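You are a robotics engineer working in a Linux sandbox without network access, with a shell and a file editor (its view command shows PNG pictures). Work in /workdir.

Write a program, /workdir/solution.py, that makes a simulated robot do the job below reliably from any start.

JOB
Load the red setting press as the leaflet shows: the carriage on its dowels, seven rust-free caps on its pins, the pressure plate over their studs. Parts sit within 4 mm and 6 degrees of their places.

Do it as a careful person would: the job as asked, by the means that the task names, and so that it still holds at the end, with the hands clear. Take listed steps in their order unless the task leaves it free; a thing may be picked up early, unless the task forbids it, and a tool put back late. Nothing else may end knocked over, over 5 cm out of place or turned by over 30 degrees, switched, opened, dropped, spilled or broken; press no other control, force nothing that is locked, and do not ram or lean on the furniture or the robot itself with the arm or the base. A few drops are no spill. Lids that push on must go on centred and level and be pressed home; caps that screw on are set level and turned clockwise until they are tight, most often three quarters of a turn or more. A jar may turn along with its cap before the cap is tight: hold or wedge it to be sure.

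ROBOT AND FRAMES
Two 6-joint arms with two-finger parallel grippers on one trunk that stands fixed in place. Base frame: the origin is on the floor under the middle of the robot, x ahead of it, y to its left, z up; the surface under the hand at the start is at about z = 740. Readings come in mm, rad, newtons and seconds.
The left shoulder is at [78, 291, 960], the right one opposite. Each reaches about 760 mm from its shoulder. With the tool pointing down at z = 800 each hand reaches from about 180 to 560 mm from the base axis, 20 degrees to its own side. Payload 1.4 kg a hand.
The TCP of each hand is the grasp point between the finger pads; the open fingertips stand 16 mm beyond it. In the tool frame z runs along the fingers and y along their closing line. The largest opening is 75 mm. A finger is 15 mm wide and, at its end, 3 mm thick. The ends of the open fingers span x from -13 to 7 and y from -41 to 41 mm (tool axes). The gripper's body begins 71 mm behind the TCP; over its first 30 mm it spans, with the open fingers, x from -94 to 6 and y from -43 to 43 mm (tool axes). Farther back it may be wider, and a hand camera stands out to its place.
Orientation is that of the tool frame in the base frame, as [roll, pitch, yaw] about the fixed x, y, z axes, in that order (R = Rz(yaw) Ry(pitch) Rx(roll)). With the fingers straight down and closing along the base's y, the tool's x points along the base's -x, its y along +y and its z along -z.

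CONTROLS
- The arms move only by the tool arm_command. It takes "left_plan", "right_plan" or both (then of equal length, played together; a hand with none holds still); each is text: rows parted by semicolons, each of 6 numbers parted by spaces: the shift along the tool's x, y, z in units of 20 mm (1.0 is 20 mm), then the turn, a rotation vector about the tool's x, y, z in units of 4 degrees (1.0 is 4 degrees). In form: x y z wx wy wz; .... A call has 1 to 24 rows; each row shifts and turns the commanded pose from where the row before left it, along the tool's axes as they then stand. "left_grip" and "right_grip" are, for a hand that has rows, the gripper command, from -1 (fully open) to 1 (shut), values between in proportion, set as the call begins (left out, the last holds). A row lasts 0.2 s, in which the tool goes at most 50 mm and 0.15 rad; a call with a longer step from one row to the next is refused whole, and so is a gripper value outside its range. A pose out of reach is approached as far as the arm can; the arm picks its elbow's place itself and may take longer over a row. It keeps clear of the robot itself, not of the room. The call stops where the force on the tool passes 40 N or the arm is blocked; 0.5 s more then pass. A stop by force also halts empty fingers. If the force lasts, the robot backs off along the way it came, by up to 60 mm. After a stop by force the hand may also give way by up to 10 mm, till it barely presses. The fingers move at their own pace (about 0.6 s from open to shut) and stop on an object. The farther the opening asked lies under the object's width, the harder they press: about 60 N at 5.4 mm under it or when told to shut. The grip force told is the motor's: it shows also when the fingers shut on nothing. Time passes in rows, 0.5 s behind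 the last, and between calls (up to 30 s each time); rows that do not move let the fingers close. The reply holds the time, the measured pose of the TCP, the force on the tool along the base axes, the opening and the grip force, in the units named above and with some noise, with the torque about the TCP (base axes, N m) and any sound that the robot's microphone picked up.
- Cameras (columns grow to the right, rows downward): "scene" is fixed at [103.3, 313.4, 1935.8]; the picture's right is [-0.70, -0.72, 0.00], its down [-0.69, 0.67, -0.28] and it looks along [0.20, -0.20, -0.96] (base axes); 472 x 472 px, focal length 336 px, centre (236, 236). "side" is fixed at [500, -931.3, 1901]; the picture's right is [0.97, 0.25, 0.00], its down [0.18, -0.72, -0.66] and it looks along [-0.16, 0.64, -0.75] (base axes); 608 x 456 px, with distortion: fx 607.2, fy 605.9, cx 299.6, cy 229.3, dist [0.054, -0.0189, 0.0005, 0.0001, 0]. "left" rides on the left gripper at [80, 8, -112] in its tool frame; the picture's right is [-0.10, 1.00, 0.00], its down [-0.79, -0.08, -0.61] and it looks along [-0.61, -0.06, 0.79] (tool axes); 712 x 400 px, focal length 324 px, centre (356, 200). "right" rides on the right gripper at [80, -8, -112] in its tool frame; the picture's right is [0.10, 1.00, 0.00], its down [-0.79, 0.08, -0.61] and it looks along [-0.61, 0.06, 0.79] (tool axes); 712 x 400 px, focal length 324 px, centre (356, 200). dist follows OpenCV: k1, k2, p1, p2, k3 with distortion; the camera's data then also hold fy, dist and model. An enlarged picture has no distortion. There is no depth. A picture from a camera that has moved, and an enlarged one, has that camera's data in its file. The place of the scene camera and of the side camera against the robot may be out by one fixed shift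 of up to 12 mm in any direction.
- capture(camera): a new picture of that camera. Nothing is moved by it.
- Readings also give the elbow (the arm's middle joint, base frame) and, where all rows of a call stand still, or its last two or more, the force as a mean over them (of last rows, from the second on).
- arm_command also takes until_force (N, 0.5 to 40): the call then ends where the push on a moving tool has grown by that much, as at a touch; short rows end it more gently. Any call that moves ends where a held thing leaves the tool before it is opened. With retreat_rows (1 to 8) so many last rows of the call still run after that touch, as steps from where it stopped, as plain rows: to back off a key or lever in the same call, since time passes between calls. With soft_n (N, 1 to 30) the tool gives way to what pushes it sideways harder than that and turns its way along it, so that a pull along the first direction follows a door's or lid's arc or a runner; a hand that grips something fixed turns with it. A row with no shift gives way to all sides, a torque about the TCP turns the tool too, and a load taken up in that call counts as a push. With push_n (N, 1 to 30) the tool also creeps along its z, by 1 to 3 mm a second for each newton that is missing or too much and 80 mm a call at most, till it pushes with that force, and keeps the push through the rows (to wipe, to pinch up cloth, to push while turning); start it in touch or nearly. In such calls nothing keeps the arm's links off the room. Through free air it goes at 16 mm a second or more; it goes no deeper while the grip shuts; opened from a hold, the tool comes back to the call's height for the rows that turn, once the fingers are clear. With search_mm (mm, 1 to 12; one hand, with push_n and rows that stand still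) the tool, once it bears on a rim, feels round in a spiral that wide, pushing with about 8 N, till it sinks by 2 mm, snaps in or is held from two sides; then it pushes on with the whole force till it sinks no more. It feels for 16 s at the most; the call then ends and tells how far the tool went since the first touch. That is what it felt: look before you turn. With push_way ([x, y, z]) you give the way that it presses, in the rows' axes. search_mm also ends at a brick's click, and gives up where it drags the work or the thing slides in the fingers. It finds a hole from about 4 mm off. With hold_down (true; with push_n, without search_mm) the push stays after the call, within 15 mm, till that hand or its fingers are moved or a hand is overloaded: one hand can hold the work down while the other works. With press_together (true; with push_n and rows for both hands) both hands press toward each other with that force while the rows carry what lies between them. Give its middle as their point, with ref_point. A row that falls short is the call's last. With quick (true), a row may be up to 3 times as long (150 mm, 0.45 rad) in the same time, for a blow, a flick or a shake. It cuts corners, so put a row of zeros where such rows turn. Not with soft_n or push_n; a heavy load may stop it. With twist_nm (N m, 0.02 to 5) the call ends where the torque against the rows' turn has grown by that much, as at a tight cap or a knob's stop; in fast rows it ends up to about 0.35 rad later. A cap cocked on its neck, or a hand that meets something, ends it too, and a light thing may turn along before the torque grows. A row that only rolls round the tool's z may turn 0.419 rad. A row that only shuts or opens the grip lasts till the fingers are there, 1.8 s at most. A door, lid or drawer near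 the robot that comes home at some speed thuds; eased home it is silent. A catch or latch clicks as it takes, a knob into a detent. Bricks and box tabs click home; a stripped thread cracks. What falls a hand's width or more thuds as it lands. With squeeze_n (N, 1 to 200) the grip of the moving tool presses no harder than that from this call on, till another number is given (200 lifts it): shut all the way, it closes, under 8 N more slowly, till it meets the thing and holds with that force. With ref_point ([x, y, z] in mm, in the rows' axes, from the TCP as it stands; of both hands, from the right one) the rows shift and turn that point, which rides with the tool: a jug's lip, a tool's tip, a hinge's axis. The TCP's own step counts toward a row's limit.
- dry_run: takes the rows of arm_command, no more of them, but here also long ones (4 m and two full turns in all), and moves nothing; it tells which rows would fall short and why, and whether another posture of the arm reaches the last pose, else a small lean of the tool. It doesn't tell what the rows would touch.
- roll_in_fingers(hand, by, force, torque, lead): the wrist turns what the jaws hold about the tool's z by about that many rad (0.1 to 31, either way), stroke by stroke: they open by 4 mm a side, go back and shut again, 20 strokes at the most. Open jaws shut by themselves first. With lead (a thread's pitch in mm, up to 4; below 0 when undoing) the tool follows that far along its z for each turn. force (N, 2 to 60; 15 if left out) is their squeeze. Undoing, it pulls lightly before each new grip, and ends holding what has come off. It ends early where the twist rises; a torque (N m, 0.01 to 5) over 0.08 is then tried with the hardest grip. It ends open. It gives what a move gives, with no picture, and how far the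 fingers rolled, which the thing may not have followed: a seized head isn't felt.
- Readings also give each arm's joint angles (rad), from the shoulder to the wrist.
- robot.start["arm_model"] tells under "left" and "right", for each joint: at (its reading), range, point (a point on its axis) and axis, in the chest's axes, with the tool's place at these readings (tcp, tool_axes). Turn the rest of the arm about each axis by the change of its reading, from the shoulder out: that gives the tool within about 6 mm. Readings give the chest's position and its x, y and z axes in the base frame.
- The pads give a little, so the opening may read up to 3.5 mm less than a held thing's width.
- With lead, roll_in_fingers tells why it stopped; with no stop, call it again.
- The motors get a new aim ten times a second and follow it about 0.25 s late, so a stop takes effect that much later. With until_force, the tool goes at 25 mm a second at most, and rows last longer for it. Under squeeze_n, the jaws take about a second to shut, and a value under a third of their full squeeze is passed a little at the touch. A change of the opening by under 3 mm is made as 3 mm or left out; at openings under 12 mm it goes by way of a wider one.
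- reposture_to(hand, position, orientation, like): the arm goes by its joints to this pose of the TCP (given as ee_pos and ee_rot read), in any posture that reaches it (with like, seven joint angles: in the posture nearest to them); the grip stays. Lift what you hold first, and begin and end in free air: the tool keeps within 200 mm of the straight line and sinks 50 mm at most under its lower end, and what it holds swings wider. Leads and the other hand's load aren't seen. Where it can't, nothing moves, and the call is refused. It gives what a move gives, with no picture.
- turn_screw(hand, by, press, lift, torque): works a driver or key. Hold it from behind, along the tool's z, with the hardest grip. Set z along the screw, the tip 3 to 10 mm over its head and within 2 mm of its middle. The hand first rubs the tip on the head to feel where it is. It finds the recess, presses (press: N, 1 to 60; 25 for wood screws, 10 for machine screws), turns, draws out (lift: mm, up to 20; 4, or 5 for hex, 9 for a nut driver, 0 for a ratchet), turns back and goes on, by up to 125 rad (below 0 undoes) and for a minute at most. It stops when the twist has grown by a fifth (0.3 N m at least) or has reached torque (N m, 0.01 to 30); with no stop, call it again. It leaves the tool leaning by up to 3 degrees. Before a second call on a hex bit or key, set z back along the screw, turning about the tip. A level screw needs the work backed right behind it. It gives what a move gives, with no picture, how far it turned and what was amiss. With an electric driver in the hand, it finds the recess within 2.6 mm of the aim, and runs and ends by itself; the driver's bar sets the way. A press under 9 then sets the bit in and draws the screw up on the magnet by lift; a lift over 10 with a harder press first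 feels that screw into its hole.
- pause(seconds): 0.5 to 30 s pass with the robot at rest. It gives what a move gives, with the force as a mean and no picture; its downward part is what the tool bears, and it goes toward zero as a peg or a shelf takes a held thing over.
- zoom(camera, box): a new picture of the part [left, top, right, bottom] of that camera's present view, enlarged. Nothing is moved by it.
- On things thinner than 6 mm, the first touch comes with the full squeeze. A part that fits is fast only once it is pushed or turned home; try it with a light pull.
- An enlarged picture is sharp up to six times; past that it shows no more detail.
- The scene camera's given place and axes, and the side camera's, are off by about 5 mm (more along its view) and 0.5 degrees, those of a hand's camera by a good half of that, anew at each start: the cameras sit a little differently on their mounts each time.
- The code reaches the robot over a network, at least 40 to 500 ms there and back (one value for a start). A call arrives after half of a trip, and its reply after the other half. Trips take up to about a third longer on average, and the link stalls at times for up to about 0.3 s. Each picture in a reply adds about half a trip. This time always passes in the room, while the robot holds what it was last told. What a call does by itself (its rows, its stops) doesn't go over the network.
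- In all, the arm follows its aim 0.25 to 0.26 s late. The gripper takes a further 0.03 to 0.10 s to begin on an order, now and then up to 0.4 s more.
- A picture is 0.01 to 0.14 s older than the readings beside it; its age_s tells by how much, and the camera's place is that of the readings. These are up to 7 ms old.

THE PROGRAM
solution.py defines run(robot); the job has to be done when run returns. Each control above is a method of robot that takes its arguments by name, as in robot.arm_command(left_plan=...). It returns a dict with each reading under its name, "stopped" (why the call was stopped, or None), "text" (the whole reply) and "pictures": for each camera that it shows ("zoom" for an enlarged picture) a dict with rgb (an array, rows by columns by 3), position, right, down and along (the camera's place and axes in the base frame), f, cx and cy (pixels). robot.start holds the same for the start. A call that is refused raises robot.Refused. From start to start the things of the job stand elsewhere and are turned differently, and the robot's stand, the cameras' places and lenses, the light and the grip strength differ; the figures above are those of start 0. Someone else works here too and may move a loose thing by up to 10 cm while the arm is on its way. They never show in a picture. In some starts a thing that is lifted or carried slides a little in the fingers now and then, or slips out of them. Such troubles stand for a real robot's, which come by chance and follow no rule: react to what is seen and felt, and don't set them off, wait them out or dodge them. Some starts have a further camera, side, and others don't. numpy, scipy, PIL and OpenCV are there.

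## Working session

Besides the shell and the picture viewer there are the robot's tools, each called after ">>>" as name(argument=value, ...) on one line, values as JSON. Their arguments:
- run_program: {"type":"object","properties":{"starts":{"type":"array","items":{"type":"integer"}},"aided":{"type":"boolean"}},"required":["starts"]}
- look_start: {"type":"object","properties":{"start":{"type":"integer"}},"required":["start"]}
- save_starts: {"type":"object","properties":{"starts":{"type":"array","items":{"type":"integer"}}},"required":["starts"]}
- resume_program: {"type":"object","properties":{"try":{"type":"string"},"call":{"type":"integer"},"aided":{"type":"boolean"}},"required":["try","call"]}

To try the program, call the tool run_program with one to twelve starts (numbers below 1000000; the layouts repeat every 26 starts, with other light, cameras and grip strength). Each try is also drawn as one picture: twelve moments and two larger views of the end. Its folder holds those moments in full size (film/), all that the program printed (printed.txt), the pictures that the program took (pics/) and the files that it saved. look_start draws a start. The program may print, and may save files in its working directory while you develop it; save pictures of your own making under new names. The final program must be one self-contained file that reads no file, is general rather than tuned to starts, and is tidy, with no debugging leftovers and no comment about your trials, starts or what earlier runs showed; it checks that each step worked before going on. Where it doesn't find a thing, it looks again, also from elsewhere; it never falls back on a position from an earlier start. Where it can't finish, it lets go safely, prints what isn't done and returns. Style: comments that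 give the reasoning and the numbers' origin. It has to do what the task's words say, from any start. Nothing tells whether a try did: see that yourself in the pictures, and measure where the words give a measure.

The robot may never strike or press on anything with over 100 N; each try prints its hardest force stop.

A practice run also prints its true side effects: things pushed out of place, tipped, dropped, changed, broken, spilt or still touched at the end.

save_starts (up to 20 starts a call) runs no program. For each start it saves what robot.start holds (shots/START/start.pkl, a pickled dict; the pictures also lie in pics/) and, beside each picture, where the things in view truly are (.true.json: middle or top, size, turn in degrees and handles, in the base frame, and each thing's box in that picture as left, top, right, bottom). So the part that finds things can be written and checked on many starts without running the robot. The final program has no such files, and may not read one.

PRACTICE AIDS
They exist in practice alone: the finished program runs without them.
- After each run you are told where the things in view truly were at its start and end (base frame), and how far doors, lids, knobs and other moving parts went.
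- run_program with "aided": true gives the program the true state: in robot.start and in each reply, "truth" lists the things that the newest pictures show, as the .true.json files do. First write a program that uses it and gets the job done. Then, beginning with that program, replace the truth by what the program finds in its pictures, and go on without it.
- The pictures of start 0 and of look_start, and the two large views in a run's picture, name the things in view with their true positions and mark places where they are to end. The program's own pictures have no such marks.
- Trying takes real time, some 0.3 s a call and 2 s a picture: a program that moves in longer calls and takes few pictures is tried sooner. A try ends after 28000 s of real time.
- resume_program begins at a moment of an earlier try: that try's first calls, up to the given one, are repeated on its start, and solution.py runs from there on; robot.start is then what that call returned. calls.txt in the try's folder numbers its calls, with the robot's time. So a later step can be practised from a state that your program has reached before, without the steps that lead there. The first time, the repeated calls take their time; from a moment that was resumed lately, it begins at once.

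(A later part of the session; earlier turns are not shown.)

```bash
cd /workdir; cat src/d_vision.py src/e_belief.py
```

```text
# ======================================================================================
# Vision: a shape's edges are laid onto the edges of a picture.
# ======================================================================================
def camera_pose(data):
    axes = np.array([data["right"], data["down"], data["along"]], float).T
    return pose(data["position"], Rotation.from_matrix(axes).as_matrix())


class Picture:
    def __init__(self, data, camera):
        self.camera, self.rgb = camera, np.ascontiguousarray(data["rgb"][..., :3])
        self.f, self.centre = data["f"], np.array([data["cx"], data["cy"]])
        if np.any(data.get("dist", 0)):
            lens = lambda fy: np.array([[self.f, 0, data["cx"] - 0.5], [0, fy, data["cy"] - 0.5], [0, 0, 1]])
            self.rgb = cv2.undistort(self.rgb, lens(data.get("fy", self.f)), np.array(data["dist"], float),
                                     None, lens(self.f))
        self.size = np.array(self.rgb.shape[1::-1])
        self.image = cv2.GaussianBlur(self.rgb.astype(np.float32), (0, 0), 0.7)
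        self.soft = cv2.GaussianBlur(self.image, (0, 0), 1.2)        # for colours, which the grain upsets
        # Most of a picture is plain, so its median slope is its grain; an edge has to stand out from that.
        self.faint = 1.2 + 2.0 * float(np.median(np.sqrt((self.slope(1, 0) ** 2).mean(2))))
        self._maps = {}

    def slope(self, *way):
        return cv2.Sobel(self.image, -1, *way) / 8

    def pixels(self, Q):
        return self.centre + self.f * Q[..., :2] / np.maximum(Q[..., 2:], 1.0)

    def shows(self, Q, border=3):
        u = self.pixels(Q)
        return (Q[..., 2] > 20) & (u > border).all(-1) & (u < self.size - border).all(-1)

    def edge_strength(self, u, normals, blur):
        """How much edge with these normals lies near the pixels u (last but one axis: the samples)."""
        if not self._maps:
            x, y, ways = self.slope(1, 0), self.slope(0, 1), ring_points((0, 0), [(1, 0)], 16)[:8, :2]
            g = np.array([((x * c + y * s) ** 2).mean(2) for c, s in ways])
            # Only a slope's crest counts, or a soft shadow would outweigh the thin outline of a bright cap.
            beside = lambda m, way: cv2.warpAffine(m, np.c_[np.eye(2), way], m.shape[::-1])
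            crest = np.array([(m >= beside(m, way)) & (m > beside(m, -way)) for m, way in zip(g, ways)])
            g = 255 * g / (g + 2 * self.faint ** 2)
            # Texture, which is strong both ways, cancels.
            self._maps[0] = (crest * np.maximum(g - np.roll(g, 4, 0), 0)).astype(np.uint8)
        if blur not in self._maps:
            blurred = [cv2.GaussianBlur(m.astype(np.float32), (0, 0), blur) for m in self._maps[0]]
            self._maps[blur] = np.array([np.pad(cv2.convertScaleAbs(m, alpha=3 * blur), 1) for m in blurred])
        way = np.round(np.arctan2(normals[:, 1], normals[:, 0]) * 8 / math.pi).astype(int) % 8
        v = np.clip(u + 1, 0, self.size + 1).astype(np.int32)
        return self._maps[blur][way, v[..., 1], v[..., 0]]

    def crossings(self, u, normals, reach):
        """Offsets and strengths (0 to 1) of the edges that cross each normal within reach pixels."""
        along = np.arange(-reach - 1, reach + 1.01, 0.5)
        profile = 0
        for aside in range(-2, 3):
            at = u[:, None] - 0.5 + along[:, None] * normals[:, None] + aside * normals[:, None, ::-1] * (1, -1)
            profile = profile + cv2.remap(self.image, at.astype(np.float32), None, cv2.INTER_LINEAR,
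                                          borderMode=cv2.BORDER_REPLICATE) / 5
        slope = np.sqrt(((profile[:, 2:] - profile[:, :-2]) ** 2).mean(2))
        a, b, c = slope[:, :-2], slope[:, 1:-1], slope[:, 2:]
        peak = (b > a) & (b >= c)
        return (along[2:-2] + peak * 0.25 * (a - c) / np.minimum(a - 2 * b + c, -1e-6),
                peak * b ** 2 / (b ** 2 + self.faint ** 2))


def unhidden(Q, blockers):
    """Which points of the camera's frame no blocker (shape, pose in that frame, growth) hides."""
    free = np.ones(len(Q), bool)
    for shape, X, grow in blockers:
        back = inv(X)
        local = apply(back, Q)
        for solid in shape.solids:
            i = np.flatnonzero(free)
            free[i[solid.hides(back[:3, 3], local[i], grow)]] = False
    return free


class Outline:
    """The edge samples that a picture should show of a shape at the pose X in the camera's frame."""

    def __init__(self, picture, shape, X, blockers=(), border=3):
        self.picture = picture
        points, steps = shape.edges(inv(X)[:3, 3])
        Q = apply(X, points)
        keep = unhidden(Q, [(shape, X, -0.5)])
        whole = keep.sum()
        keep &= picture.shows(Q, border)
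        keep[keep] = unhidden(Q[keep], blockers)
        self.points, self.steps, self.share = points[keep], steps[keep], keep.sum() / max(whole, 1)
        self.put(X)

    def put(self, X):
        """Pixels, normals, weights (one for 4 pixels of edge) and the pixels' rates for a nudge of X."""
        self.X, Q, half = X, apply(X, self.points), self.steps @ X[:3, :3].T / 2
        self.u = self.picture.pixels(Q)
        run = self.picture.pixels(Q + half) - self.picture.pixels(Q - half)
        self.normals = unit(run)[:, ::-1] * (-1, 1)
        self.weights = np.minimum(1.0, np.linalg.norm(run, axis=1) / 4)
        depth = np.maximum(Q[:, 2, None, None], 1.0)
        shift = (np.eye(2, 3) - Q[:, :2, None] * UP / depth) * self.picture.f / depth
        self.rates = np.concatenate([shift, np.cross((Q - X[:3, 3])[:, None], shift)], 2)

    def guesses(self, spread):
        """The few best poses on a grid over 3 sigma of spread, and the grid's step in pixels."""
        root = np.linalg.cholesky(spread)
        moves = self.rates @ root
        size, ways = np.linalg.eigh(np.einsum("nij,nik->jk", moves, moves) / len(moves))
        size, step = np.sqrt(np.maximum(size, 1e-9)), 2.0
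        while np.prod(2 * np.round(3 * size / step) + 1) > 12000:
            step += 1.0
        axes = [np.arange(-n, n + 1) * step / s for n, s in zip(np.round(3 * size / step), size)]
        grid = np.stack(np.meshgrid(*axes), -1).reshape(-1, 6)
        grid = grid[np.linalg.norm(grid, axis=1) < 3.6]
        some = slice(None, None, 1 + len(moves) // 250)
        merit = np.concatenate([
            self.picture.edge_strength(self.u[some] + np.tensordot(part, moves[some] @ ways, (1, 2)),
                                       self.normals[some], 0.6 * step) @ self.weights[some]
            for part in np.array_split(grid, 1 + len(grid) // 1000)])
        merit *= 1 - 0.01 * (grid ** 2).sum(1)
        found = []
        while len(found) < 4 and merit.max() > 0.6 * (found[0][0] if found else 0):
            best = grid[merit.argmax()]
            found.append((merit.max(), nudge(self.X, root @ ways @ best)))
            merit[np.linalg.norm((grid - best) * size, axis=1) < 2.1 * step] = 0
        return [X for _, X in found] or [self.X], step

    def settle(self, prior, spread, widths):
        """Pulls the samples onto the picture's edges, with a catch range (pixels) that narrows."""
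        stiffness = np.linalg.inv(spread)
        for width in widths:
            at, strength = self.picture.crossings(self.u, self.normals, int(3 * width) + 1)
            J, d, back = np.einsum("ni,nij->nj", self.normals, self.rates), np.zeros(6), offset(prior, self.X)
            for _ in range(4):
                near = strength * np.exp(-0.5 * ((at - (J @ d)[:, None]) / width) ** 2)
                total = near.sum(1) + 1e-9
                miss = (near * at).sum(1) / total
                pull = J.T * (self.weights * total / (total + 0.15) / width ** 2)
                d = np.linalg.solve(pull @ J + stiffness, pull @ miss - stiffness @ back)
            self.put(nudge(self.X, d))
        # score: the share of the outline that lies on an edge; info and rest: what the picture alone says.
        self.score = float(near.max(1) @ self.weights / self.weights.sum())
        self.info = pull @ J + np.diag([1e-5] * 3 + [1e-1] * 3)
        self.rest = np.linalg.solve(self.info, pull @ (miss - J @ d))
        return self


def fit(picture, shape, X, spread, blockers, hints=()):
    """The best Outline near the pose X, which is known to the covariance spread; None if too little shows.
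    Hints are poses that are tried besides those that the search finds."""
    first = Outline(picture, shape, X, blockers)
    if first.weights.sum() < 15:
        return None
    guesses, step = first.guesses(spread)
    starts, best = list(hints), None
    for guess in guesses:
        first.put(guess)
        starts.append(first.settle(X, spread, [w for w in (7, 5, 3.5, 2.5, 1.7) if w <= step]).X)
    for start in starts:
        again = Outline(picture, shape, start, blockers)
        if again.weights.sum() >= 15:
            again.settle(X, spread, (1.3, 1.0, 1.0))
            d = offset(X, again.X)
            again.surprise = float(d @ np.linalg.solve(spread, d))
            again.merit = again.score - 0.005 * again.surprise
            if best is None or again.merit > best.merit:
                best = again
    return best


def scan(picture, shape, places, step, stances, count, odds=None):
    """Merits and poses of the likeliest ways for a shape to rest on places (step mm apart) in these stances.
    odds (0 to 1, by stance and place) is what else speaks for each way."""
    view, shown = inv(picture.camera.world()), picture.shows(apply(inv(picture.camera.world()), places), 0)
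    merit = shown * (np.ones((len(stances), 1)) if odds is None else odds)
    places, merit = places[merit.any(0)], merit[:, merit.any(0)]
    if not len(places):
        return []
    distance = np.linalg.norm(apply(view, places), axis=1).mean()
    blur = max(2.0, round(0.5 * step * picture.f / distance))
    # Within a tile of a tenth of the distance the outline keeps its form.
    tiles = np.unique(np.round(places / (0.1 * distance)), axis=0, return_inverse=True)[1].ravel()
    for tile in range(tiles.max() + 1):
        i = np.flatnonzero(tiles == tile)
        middle = places[i].mean(0)
        for k in np.flatnonzero(merit[:, i].any(1)):
            o = Outline(picture, shape, view @ shifted(stances[k], middle), border=-1e4)
            some = slice(None, None, 1 + len(o.u) // 120)
            Q = apply(o.X, o.points[some]) + ((places[i] - middle) @ view[:3, :3].T)[:, None]
            merit[k, i] *= (picture.edge_strength(picture.pixels(Q), o.normals[some], blur) @ o.weights[some]
                            / max(o.weights[some].sum(), 5))
    # Two ways count as one if they agree to 22 mm, both at the shape's origin and 60 mm up its axis.
    k, i = np.unravel_index(np.argsort(-merit, axis=None)[:20000], merit.shape)
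    merit, ends = merit[k, i], np.array([apply(T, np.outer((0, 60), UP)) for T in stances])[k] + places[i, None]
    found = []
    while len(found) < count and merit.max() > 0:
        n = merit.argmax()
        found.append((merit[n], shifted(stances[k[n]], places[i[n]])))
        merit[np.linalg.norm(ends - ends[n], axis=2).max(1) < 22] = 0
    return found


# ======================================================================================
# Belief: one Kalman filter over the arms' errors, the cameras' places and the things' poses.
# Only relative poses are ever seen, so they have to share one covariance.
# ======================================================================================
def skew(p):
    return np.cross(np.eye(3), p)


class Belief:
    def __init__(self):
        self.P, self.parts = np.zeros((0, 0)), []

    def add(self, part, sigma):
        part.index = len(self.P) + np.arange(len(sigma))
        self.P = np.pad(self.P, (0, len(sigma)))
        self.parts.append(part)
        self.forget(part.index, sigma)

    def forget(self, index, sigma, keep=0.0):
        self.P[index] *= keep
        self.P[:, index] *= keep
        self.P[index, index] += (1 - keep ** 2) * np.square(sigma)

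    def seen_from(self, camera, frame):
        """A frame's pose in a camera's frame, and its rates for the state."""
        C, T = camera.world(), frame.world()
        J = frame.twists() - camera.twists()
        return inv(C) @ T, np.vstack([C[:3, :3].T @ (J[:3] - skew(T[:3, 3]) @ J[3:]), C[:3, :3].T @ J[3:]])

    def predict(self, camera, frame):
        X, H = self.seen_from(camera, frame)
        return X, H @ self.P @ H.T + np.diag(np.square([0.3] * 3 + [0.002] * 3))

    def measure(self, camera, frame, outline):
        # Neighbouring samples share their errors, and the shapes are only good to 0.2 mm and 0.1 degree.
        noise = 3 * np.linalg.inv(outline.info) + np.diag(np.square([0.2] * 3 + [0.1 * DEG] * 3))
        done = np.zeros(len(self.P))
        for _ in range(3):
            X, H = self.seen_from(camera, frame)
            gain = self.P @ H.T @ np.linalg.inv(H @ self.P @ H.T + noise)
            change = gain @ (offset(X, outline.X) + outline.rest + H @ done)
            for part in self.parts:
                part.shift((change - done)[part.index])
            done = change
        self.P = self.P - gain @ H @ self.P
        self.P = (self.P + self.P.T) / 2


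class Frame:
    """An uncertain pose: in the base frame, or in the tool frame of the arm that it rides on."""

    def __init__(self, belief, T, sigma, arm=None):
        self.belief, self.T, self.arm = belief, T, arm
        belief.add(self, sigma)

    def put(self, T, sigma, arm=None):
        self.T, self.arm = T, arm
        self.belief.forget(self.index, sigma)

    def shift(self, d):
        self.T = nudge(self.T, d)

    def world(self):
        return self.arm.tool() @ self.T if self.arm else self.T

    def twists(self):
        """The frame's motion (shift at the base's origin, turn) for each number of the state."""
        J = self.arm.twists() if self.arm else np.zeros((6, len(self.belief.P)))
        R = self.arm.tool()[:3, :3] if self.arm else np.eye(3)
        J[:, self.index] = np.block([[R, skew(self.world()[:3, 3]) @ R], [0 * R, R]])
        return J


def sigma(shift, height, lean, yaw):
    """Standard deviations of a pose, from mm and degrees."""
    return np.array([shift, shift, height, lean * DEG, lean * DEG, yaw * DEG])
```

```bash
cd /workdir; cat src/h_world.py
```

```text
# ======================================================================================
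# The world: what is known of the things, and how it is brought up to date from pictures.
# ======================================================================================
def turned(degrees, T=np.eye(4)):
    return [flat(0, 0, 0, a * DEG) @ T for a in degrees]


def tipped(degrees, step):
    """A cap that leans by so much, resting on the origin, toward every step degrees."""
    R = turn([0, degrees * DEG, 0])
    points = thing_balls(SHAPES["cap"])[:, :3] @ R.T
    return turned(range(0, 360, step), pose(-points[points[:, 2] < points[:, 2].min() + 0.5].mean(0), R))


# A right fit has 0.65 to 0.9 of its outline on edges (bright caps on the grey table least), a wrong one under 0.5.
# The tray's ribs, though, can pass for nearly 0.8 of the tray's rim, or of a cap that is free to lie in any way.
ABSENT, MATCH, LIKELY, SURE, CERTAIN = 0.5, 0.56, 0.62, 0.73, 0.8
# For each kind, largest first: how many there are, its least half width, the search's step and stances, and the
# score that finds one.
Kind = collections.namedtuple("Kind", "count half step stances score")
KINDS = {"tray": Kind(1, 68.0, 8.0, turned(range(0, 180, 6)), CERTAIN),
         "carriage": Kind(1, 68.0, 6.0, turned(np.arange(0, 60, 7.5)), SURE),
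         "plate": Kind(1, 68.0, 6.0, turned(range(0, 60, 10)), SURE),
         "cap": Kind(8, CAP_RADIUS, 3.0, turned([0]), LIKELY)}
# A cap that has slipped out may lie on the table, rest on or against something, or stick in a cell of the tray.
LYING = tipped(90, 10)
LEANING = tipped(22, 45) + tipped(45, 24) + tipped(68, 15)
PROPPED = turned([0]) + LEANING + tipped(90, 12) + tipped(110, 15)
STUCK = LEANING + tipped(120, 15) + tipped(138, 20) + tipped(158, 40) + tipped(180, 360)
CAP_CORE = ring_points((0, 0), [(13, 7), (13, 28), (13, 49)], 6)        # points well inside its coloured body
END_FOR_END = pose(2 * CAP_MIDDLE * UP, turn([math.pi, 0, 0]))        # the coarse search may mistake a cap's ends


class Thing(Frame):
    def __init__(self, belief, kind, T):
        super().__init__(belief, T, np.zeros(6))
        self.kind, self.shape, self.balls = kind, SHAPES[kind], thing_balls(SHAPES[kind])
        self.seated = self.missed = self.set_aside = False
        self.score, self.votes = 0.0, {}        # its best fit, and the colours that it has shown

    def points(self):
        return apply(self.world(), self.balls[:, :3])

    def middle(self):
        points = self.points()
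        return (points.min(0) + points.max(0)) / 2

    def colour(self):
        return max(self.votes, key=self.votes.get, default=None)

    def fallen(self):
        return self.kind == "cap" and lean_of(self.world()) > 12 * DEG

    def spread(self, shift, yaw, height=0.4, lean=0.1):
        """Standard deviations for a thing that rests on something level; a standing cap has no yaw."""
        if self.fallen():
            return sigma(shift, max(height, shift / 3), max(lean, yaw / 2), yaw)
        return sigma(shift, height, lean, 0 if self.kind == "cap" else yaw)

    def doubt(self, spread):
        self.belief.P[self.index, self.index] += np.square(spread)


def colours_of(picture, Q, dark):
    """The names of the colours that a picture shows at points of its camera's frame.  They are measured against the
    grey table, which takes out the camera's cast; what is grey and under the share dark of that has no name."""
    u = np.clip(picture.pixels(Q), 0, picture.size - 1).astype(int)
    r, g, b = np.moveaxis(picture.soft[u[..., 1], u[..., 0]] / np.median(picture.camera.greys, 0), -1, 0) + 0.01
    # Blue to green is 1.8 for blue caps, 1.0 for bright ones, 0.8 for olive and 0.7 for rust.  Red to green is 1.7
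    # for rust and more for the press; it is 1.0 for the others, and up to 1.35 where they mirror the press.
    return np.select([b > 1.35 * g, (b < 0.92 * g) & (r > 1.36 * g), b < 0.92 * g, (g > dark) & (r < 1.6 * g)],
                     range(1, 5), 0)


COLOURS = [None, "blue", "rusty", "olive", "bright"]


def cap_colour(picture, X, blockers):
    """The colour of a cap's side, the share of the side that has it, and how many pixels' worth of it shows."""
    profile = [(18.6, 8), (18.6, 18), (18.6, 28), (18.6, 38), (18.6, 48), (17.3, 55), (13.5, 60.6)]
    P = ring_points((0, 0), profile, 24)
    normals = unit(P - np.minimum(P[:, 2:], 47) * UP) @ X[:3, :3].T
    Q = apply(X, P)
    Q = Q[((unit(Q) * normals).sum(1) < -0.3) & picture.shows(Q) & unhidden(Q, blockers)]
    if len(Q) < 8:
        return None, 0, 0
    # The black tray has up to 0.5 of the table's light; a bright cap 0.45 even in the shade, and 0.7 on its side.
    counts = np.bincount(colours_of(picture, Q, 0.35 + 0.17 * math.sin(lean_of(picture.camera.world() @ X))))
    return COLOURS[counts.argmax()], counts.max() / len(Q), len(Q) * picture.f / X[2, 3]


class World:
    def __init__(self, robot):
        self.robot, self.belief, self.things, self.press = robot, Belief(), [], None
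        self.lost = []                                                # what has vanished, and from where
        self.may_lie = set()                                          # the colours of caps that may have fallen
        self.ghosts = []                                              # the axes of fallen caps that were not there
        self.arms = [Arm(robot, hand, self.belief) for hand in HANDS]
        self.probe = Frame(self.belief, np.eye(4), np.zeros(6))       # stands in for a thing that is sought
        self.cameras = {name: Frame(self.belief, camera_pose(data), sigma(9, 12, 0.6, 0.6))
                        for name, data in robot.start["pictures"].items() if name not in HANDS}

    def capture(self, name):
        return Picture(self.robot.capture(camera=name)["pictures"][name], self.cameras[name])

    def zoom(self, name, point, span):
        """An enlarged picture of a fixed camera, about span mm high, round a point."""
        data, camera = self.robot.start["pictures"][name], self.cameras[name]
        Q, size = apply(inv(camera.world()), point), np.array(data["rgb"].shape[1::-1])
        half = size / 2 * np.clip(span * data["f"] / Q[2] / size[1], 0.1, 1)
        middle = np.clip((data["cx"], data["cy"]) + data["f"] * Q[:2] / Q[2], half, size - half)
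        box = [int(v) for v in np.r_[middle - half, middle + half]]
        return Picture(self.robot.zoom(camera=name, box=box)["pictures"]["zoom"], camera)

    def blockers(self, C, but=None, arms=True):
        """All that may hide something from a camera at the pose C."""
        view = inv(C)
        found = [(t.shape, view @ t.world(), 1.0) for t in self.things if t is not but]
        # No picture measures the trunk, so a camera's place against it may be out by a centimetre.
        found += [(SHAPES["bench"], view @ self.press.world(), -2.0), (SHAPES["trunk"], view, 10.0)]
        for arm in self.arms if arms else ():
            found += [(gripper_shape(round(arm.gap)), view @ arm.tool(), 2.5), (arm.links(), view, 0.0)]
        return found

    def try_at(self, picture, kind, T, spread, blockers):
        self.probe.put(T, spread)
        return fit(picture, SHAPES[kind], *self.belief.predict(picture.camera, self.probe), blockers)

    def add(self, kind, T, spread, picture, outline, blockers):
        """A new thing that rests as T does, as far as spread says, but at the place and yaw of an outline."""
        d = offset(T, picture.camera.world() @ outline.X)
        thing = Thing(self.belief, kind, nudge(T, d * (spread > sigma(0, 2, 1, 0))))
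        thing.doubt(spread)
        self.accept(picture, thing, outline, blockers)
        self.things.append(thing)
        return thing

    def find_press(self, whole, name=None):
        """The press is the largest red thing whose edges fit; name is that of a camera that can enlarge it."""
        r, g, b = whole.image.transpose(2, 0, 1)
        red = (r > 1.3 * np.maximum(g, b) + 10) & (g - b < 0.25 * (r - g))        # pale red too, but no orange
        red = cv2.morphologyEx(red.astype(np.uint8), cv2.MORPH_CLOSE, np.ones((5, 5)))
        _, _, stats, middles = cv2.connectedComponentsWithStats(red)
        C, steps = whole.camera.world(), np.arange(-120, 121, 6.0)
        for i in 1 + np.argsort(-stats[1:, cv2.CC_STAT_AREA])[:3]:
            # The red's middle lies about 130 mm behind the press's origin, and as high over it.
            ray = C[:3, :3] @ np.r_[(middles[i] - whole.centre) / whole.f, 1]
            point = C[:3, 3] + ray * (TABLE + 130 - C[2, 3]) / min(ray[2], -0.2)
            picture = self.zoom(name, point, 800) if name else whole
            around, guesses = np.array([(point[0] + x, point[1] + y, TABLE) for x in steps for y in steps]), []
            for stance in turned(range(-90, 91, 5)):       # it opens toward the robot
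                guesses += scan(picture, SHAPES["press"], around - 130 * stance[:3, 0], 6, [stance], 1)
            fits = [(self.try_at(picture, "press", T, sigma(6, 1, 0.2, 2.5), []), T)
                    for _, T in sorted(guesses, key=lambda guess: -guess[0])[:4]]
            best, T = max(fits, key=lambda f: f[0].score if f[0] else 0, default=(None, None))
            if best and best.score > LIKELY and best.share > 0.25:
                self.press = self.add("press", T, sigma(30, 0, 0, 10), picture, best, [])
                return True
        return False

    def sight_press(self, picture):
        """Measures the press with a camera whose pose is only roughly known; False if it does not show plainly.
        Its many parallel edges can catch a wide search one edge off, so the best of ten scattered ones is taken."""
        camera, shape = picture.camera, self.press.shape
        (X, known), blockers = self.belief.predict(camera, self.press), self.blockers(camera.world(), self.press)
        fits = [fit(picture, shape, nudge(X, d), known, blockers)
                for d in np.random.default_rng(0).multivariate_normal(np.zeros(6), known, 9)]
        best = fit(picture, shape, X, known, blockers, [outline.X for outline in fits if outline])
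        plain = bool(best and best.score > SURE and best.share > 0.2)
        if plain:
            self.belief.measure(camera, self.press, best)
        return plain

    def uncovered(self, places):
        """Those places that neither the leaflet, whose drawings look like caps, nor the bench's other things cover."""
        return places[Room([(SHAPES["bench"], self.press.world())]).each(places + 20 * UP) > 15]

    def table(self, step):
        grid = np.stack(np.meshgrid(np.arange(-222, 400, step), np.arange(-540, 645, step), [0.0]), -1).reshape(-1, 3)
        return self.uncovered(apply(self.press.world(), grid))

    def free(self, kind, places):
        """Those places (raised to the tray's floor for a cap in it) where the known things leave this kind room."""
        places, others = places.copy(), []
        for thing in self.things:
            if {thing.kind, kind} != {"tray", "cap"}:
                others += [] if thing.arm else [(thing.shape, thing.world())]
            elif kind == "cap":
                inside = (np.abs(apply(inv(thing.world()), places)[:, :2]) < TRAY_HALF).all(1)
                places[inside, 2] = TABLE + TRAY_FLOOR
        return places[Room(others).each(places + 4 * UP, 0.6 * KINDS[kind].half) > 0]

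    def floors(self, places):
        """The places, raised onto what is low enough to fall on: the tray, the press's floor, the carriage."""
        room = Room([(t.shape, t.world()) for t in self.things if not t.arm])
        for _ in range(11):
            places = places + 4 * (room.each(places + 2 * UP) < 0)[:, None] * UP
        return places[room.each(places + 2 * UP) >= 0]

    def tiles(self, name, places, span=430.0):
        """Enlarged pictures of a fixed camera that together show all these places."""
        view = inv(self.cameras[name].world())
        Q = apply(view, places)
        u, step = Q[:, :2] / Q[:, 2:], 0.68 * span / np.median(Q[:, 2])
        count = np.ceil(np.ptp(u, axis=0) / step + 1e-6)
        cell = np.minimum((u - u.min(0)) / (np.ptp(u, axis=0) + 1e-6) * count, count - 1).astype(int)
        for c in np.unique(cell, axis=0):
            mine = (cell == c).all(1)
            middle = np.r_[(u[mine].min(0) + u[mine].max(0)) / 2, 1] * Q[mine, 2].mean()
            yield self.zoom(name, apply(inv(view), middle) + 25 * UP, span)

    def accept(self, picture, thing, outline, blockers):
        self.belief.measure(picture.camera, thing, outline)
        thing.score, thing.missed = max(thing.score, outline.score), False
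        if thing.kind == "cap" and not (thing.arm or thing.seated):
            colour, _, weight = cap_colour(picture, outline.X, blockers)
            if colour:
                thing.votes[colour] = thing.votes.get(colour, 0) + weight

    def match(self, picture, thing, blockers):
        """A known thing's best outline, and the spread by which it must have moved to be there (or None).
        The wide search is for what may have slid in the fingers, sit askew on its seat, or lie on an edge."""
        X, known = self.belief.predict(picture.camera, thing)
        if thing is self.press:
            return fit(picture, thing.shape, X, known, blockers), None
        axes = np.kron(np.eye(2), (inv(thing.arm.tool()) @ picture.camera.world() if thing.arm
                                   else picture.camera.world())[:3, :3])
        widened = lambda spread: known + axes.T @ np.diag(spread ** 2) @ axes
        moved = sigma(2, 2, 2, 2) if thing.arm else thing.spread(3, 2)
        best = fit(picture, thing.shape, X, widened(moved / 2), blockers)
        if best is None:
            return None, None
        if thing.arm:
            doubtful, wide, least = best.merit < 0.9 * thing.score, sigma(7, 7, 7, 7), 0
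        elif thing.seated:
            doubtful, wide, least = best.score < MATCH, thing.spread(3, 3, 6, 5), 0
        else:
            doubtful, wide, least = thing.fallen() and best.score < SURE, sigma(5, 5, 7, 6), SURE
        other = fit(picture, thing.shape, X, widened(wide), blockers, [best.X]) if doubtful else None
        if other and other.score > least and other.merit > best.merit + 0.07:
            best, moved = other, wide
        d = offset(X, best.X)
        return best, moved if d @ np.linalg.solve(known, d) > 20 else None

    def observe(self, picture):
        """Measures the known things in a picture and returns the outlines of those that were seen.
        A loose thing that should have shown plainly, but does not, is forgotten."""
        seen, camera = {}, picture.camera
        self.note_grey(picture)
        # What the hand holds comes first as it hides the rest, then the large things, which tell the camera's pose.
        for thing in sorted(self.things, key=lambda t: (not t.arm, -len(t.shape.points))):
            if thing.kind == "tray" and camera.arm:
                continue        # from close by, its ribs pass for its rim
            blockers = self.blockers(camera.world(), thing)
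            outline, moved = self.match(picture, thing, blockers)
            if thing is self.press and camera.arm and outline and outline.score > CERTAIN and outline.surprise >= 30:
                camera.arm.doubt()        # the press is bolted down, so it is the arm that is not as believed
                outline, moved = self.match(picture, thing, blockers)
            if outline and outline.score > MATCH and outline.surprise < 30 and outline.share > 0.12:
                if moved is not None:
                    thing.doubt(moved)
                self.accept(picture, thing, outline, blockers)
                seen[thing] = outline
            elif outline and outline.score < ABSENT and outline.share > 0.5:
                thing.missed = True
                if not (thing is self.press or thing.seated or thing.arm):
                    self.forget(thing)
        return seen

    def forget(self, thing):
        self.things.remove(thing)
        if thing.score > SURE:
            self.may_lie.add(thing.colour())
        if thing.fallen() and not thing.arm:
            self.ghosts.append(apply(thing.world(), np.outer((0, CAP_MIDDLE, CAP_TOP), UP)))
        self.lost.append((thing.kind, thing.colour(), np.r_[thing.middle()[:2], TABLE]))

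    def lacks(self, kind):
        return sum(t.kind == kind and t.score > LIKELY and not t.set_aside for t in self.things) < KINDS[kind].count

    def loose(self, kind, colour):
        return [t for t in self.things if t.kind == kind and t.colour() == colour and not (t.seated or t.set_aside)]

    def in_view(self, picture, step):
        """The places on the table that a picture shows; those of a hand's camera only up to 480 mm away."""
        places = self.table(step)
        Q = apply(inv(picture.camera.world()), places)
        return places[picture.shows(Q, 0) & (Q[:, 2] < (480 if picture.camera.arm else np.inf))]

    def unhidden(self, picture, places, height):
        C = picture.camera.world()
        return places[unhidden(apply(inv(C), places + height * UP), self.blockers(C))]

    def note_grey(self, picture):
        """Notes what colour the bare table has for a picture's camera."""
        u = picture.pixels(apply(inv(picture.camera.world()), self.unhidden(picture, self.in_view(picture, 12.0), 1)))
        if len(u) > 60:
            picture.camera.greys.append(np.median(picture.soft[tuple(u.astype(int).T[::-1])], 0))

    def discover(self, picture, kind):
        """Adds the standing things of a kind that a picture shows and that are not known yet."""
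        count, _, step, stances, least = KINDS[kind]
        places = self.free(kind, self.in_view(picture, step))
        if kind == "cap":
            places = self.unhidden(picture, places, 55)
        spread = sigma(step, 0.5, 0.1, 0 if kind == "cap" else 3)
        for _, T in scan(picture, SHAPES[kind], places, step, stances, 2 + count):
            blockers = self.blockers(picture.camera.world())
            # The carriage's pins look the same every 60 degrees; only its rim tells how it is turned.
            fits = [(self.try_at(picture, kind, T @ Z, spread, blockers), T @ Z)
                    for Z in turned(range(0, 360, 60) if kind == "carriage" else [0])]
            best, T = max(fits, key=lambda f: f[0].score if f[0] else 0)
            if best and best.score > least and best.share > (0.4 if kind == "tray" else 0.55):
                place = np.r_[(picture.camera.world() @ best.X)[:2, 3], TABLE]
                if len(self.free(kind, self.uncovered(place[None]))):
                    self.add(kind, T, spread * (4, 4, 1, 1, 1, 3), picture, best, blockers)
                    if count == 1:
                        return

    def fallen_caps(self, picture, colour):
        """Matches for such a cap that lies on the table, leans on something, or rests on top of something.
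        Each is a merit and what add takes.  A pose that has proved false before gives way to others."""
        C, others = picture.camera.world(), Room([(t.shape, t.world()) for t in self.things if not t.arm])
        has_colour = lambda P: colours_of(picture, apply(inv(C), P), 0.5) == COLOURS.index(colour)
        places, blockers = self.unhidden(picture, self.floors(self.in_view(picture, 4.0)), 25), self.blockers(C)
        places = places[has_colour(places[:, None] + ring_points((0, 0), [(12, 10), (25, 25)], 6)).any(1)]
        low, near = places[:, 2] < TABLE + 1, others.each(places + 10 * UP, 40) < 0
        cells = self.free("cap", places * (1, 1, 0) + TABLE * UP)
        cells = cells[cells[:, 2] > TABLE]
        tight, free = sigma(4, 0.5, 0.3, 6), sigma(4, 6, 7, 6)
        for where, stances, spread, tries, least in ((places[low], LYING, tight, 4, LIKELY),
                                                     (places[low & near], PROPPED, free, 4, SURE),
                                                     (places[~low], PROPPED, free, 8, CERTAIN),
                                                     (cells, STUCK, free, 8, CERTAIN)):
            # Edges alone mislead among the tray's ribs, so the cap's body has to be filled with its colour as well.
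            filled = np.array([has_colour(where[:, None] + apply(stance, CAP_CORE)).mean(1) for stance in stances])
            guesses = [T for _, T in scan(picture, SHAPES["cap"], where, 4.0, stances, tries, filled * (filled > 0.5))]
            for T in guesses + [T @ END_FOR_END for T in guesses[:4]]:
                outline = self.try_at(picture, "cap", T, spread, blockers)
                if not outline or outline.share < 0.55:
                    continue
                name, purity, _ = cap_colour(picture, outline.X, blockers)
                axis = apply(C @ outline.X, np.outer((0, CAP_MIDDLE, CAP_TOP), UP))
                score = outline.score - 0.04 * sum(np.linalg.norm(axis - ghost, axis=1).max() < 10
                                                   for ghost in self.ghosts)
                if stances is not LYING:
                    score -= 0.2 * (1 - outline.share)        # half an outline fits many a corner
                touches = others.each(apply(C @ outline.X, thing_balls(SHAPES["cap"])[:, :3])).min() < 5
                # Olive and blue vouch for a cap, but grey is everywhere.
                if (name == colour and purity > 0.7 and score > (least if colour == "bright" else LIKELY)
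                        and others.each(axis)[1] > 6 and (touches or stances is LYING)):
                    yield (score + 0.3 * purity - least / 2,
                           (T, spread * (4, 4, 1, 1, 1, 3), picture, outline, blockers))

    def seek(self, pictures, wanted=None):
        """Seeks the kinds that are not all known.  A wanted cap (kind, colour) is also sought on its side, but only
        if it may have fallen, since so free a search makes false finds."""
        cap_wanted = lambda: wanted and wanted[0] == "cap" and (self.lacks("cap") or not self.loose(*wanted))
        for kind, picture in itertools.product(KINDS, pictures):
            if (self.lacks(kind) or kind == "cap" and cap_wanted()) and not (kind == "tray" and picture.camera.arm):
                self.discover(picture, kind)
        matches = [match for picture in pictures if cap_wanted() and wanted[1] in self.may_lie
                   for match in self.fallen_caps(picture, wanted[1])]
        if matches:
            self.add("cap", *max(matches, key=lambda match: match[0])[1])

    def survey(self, name, wanted=None):
        """Looks over the whole table with a fixed camera."""
        self.observe(self.zoom(name, self.press.middle(), 600))
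        pictures = list(self.tiles(name, self.table(20.0)))
        for picture in pictures:
            self.observe(picture)
        self.seek(pictures, wanted)

    def room(self, arm, but=None, cover=False):
        """The obstacles for an arm; with cover, also all the room that a loose thing could have been moved to."""
        extra, k = Shape(1), -np.sign(ARM_BASE[arm.hand][1])
        extra.block(box_points((-350, 125), (k * 235, k * 700), (870, 1300)))        # the other arm, parked
        extra.block(box_points((-118, 176), (-452, 452), (782, 888)))                # the robot keeps off its board
        obstacles = [(t.shape, t.world()) for t in self.things if t is not but and not t.arm]
        if cover:
            extra.block(apply(self.press.world(), box_points((-228, 468), (-548, 652), (0, LOOSE_TOP))))
        return Room(obstacles + [(SHAPES["bench"], self.press.world()), (SHAPES["trunk"], np.eye(4)),
                                 (extra, np.eye(4))])
```

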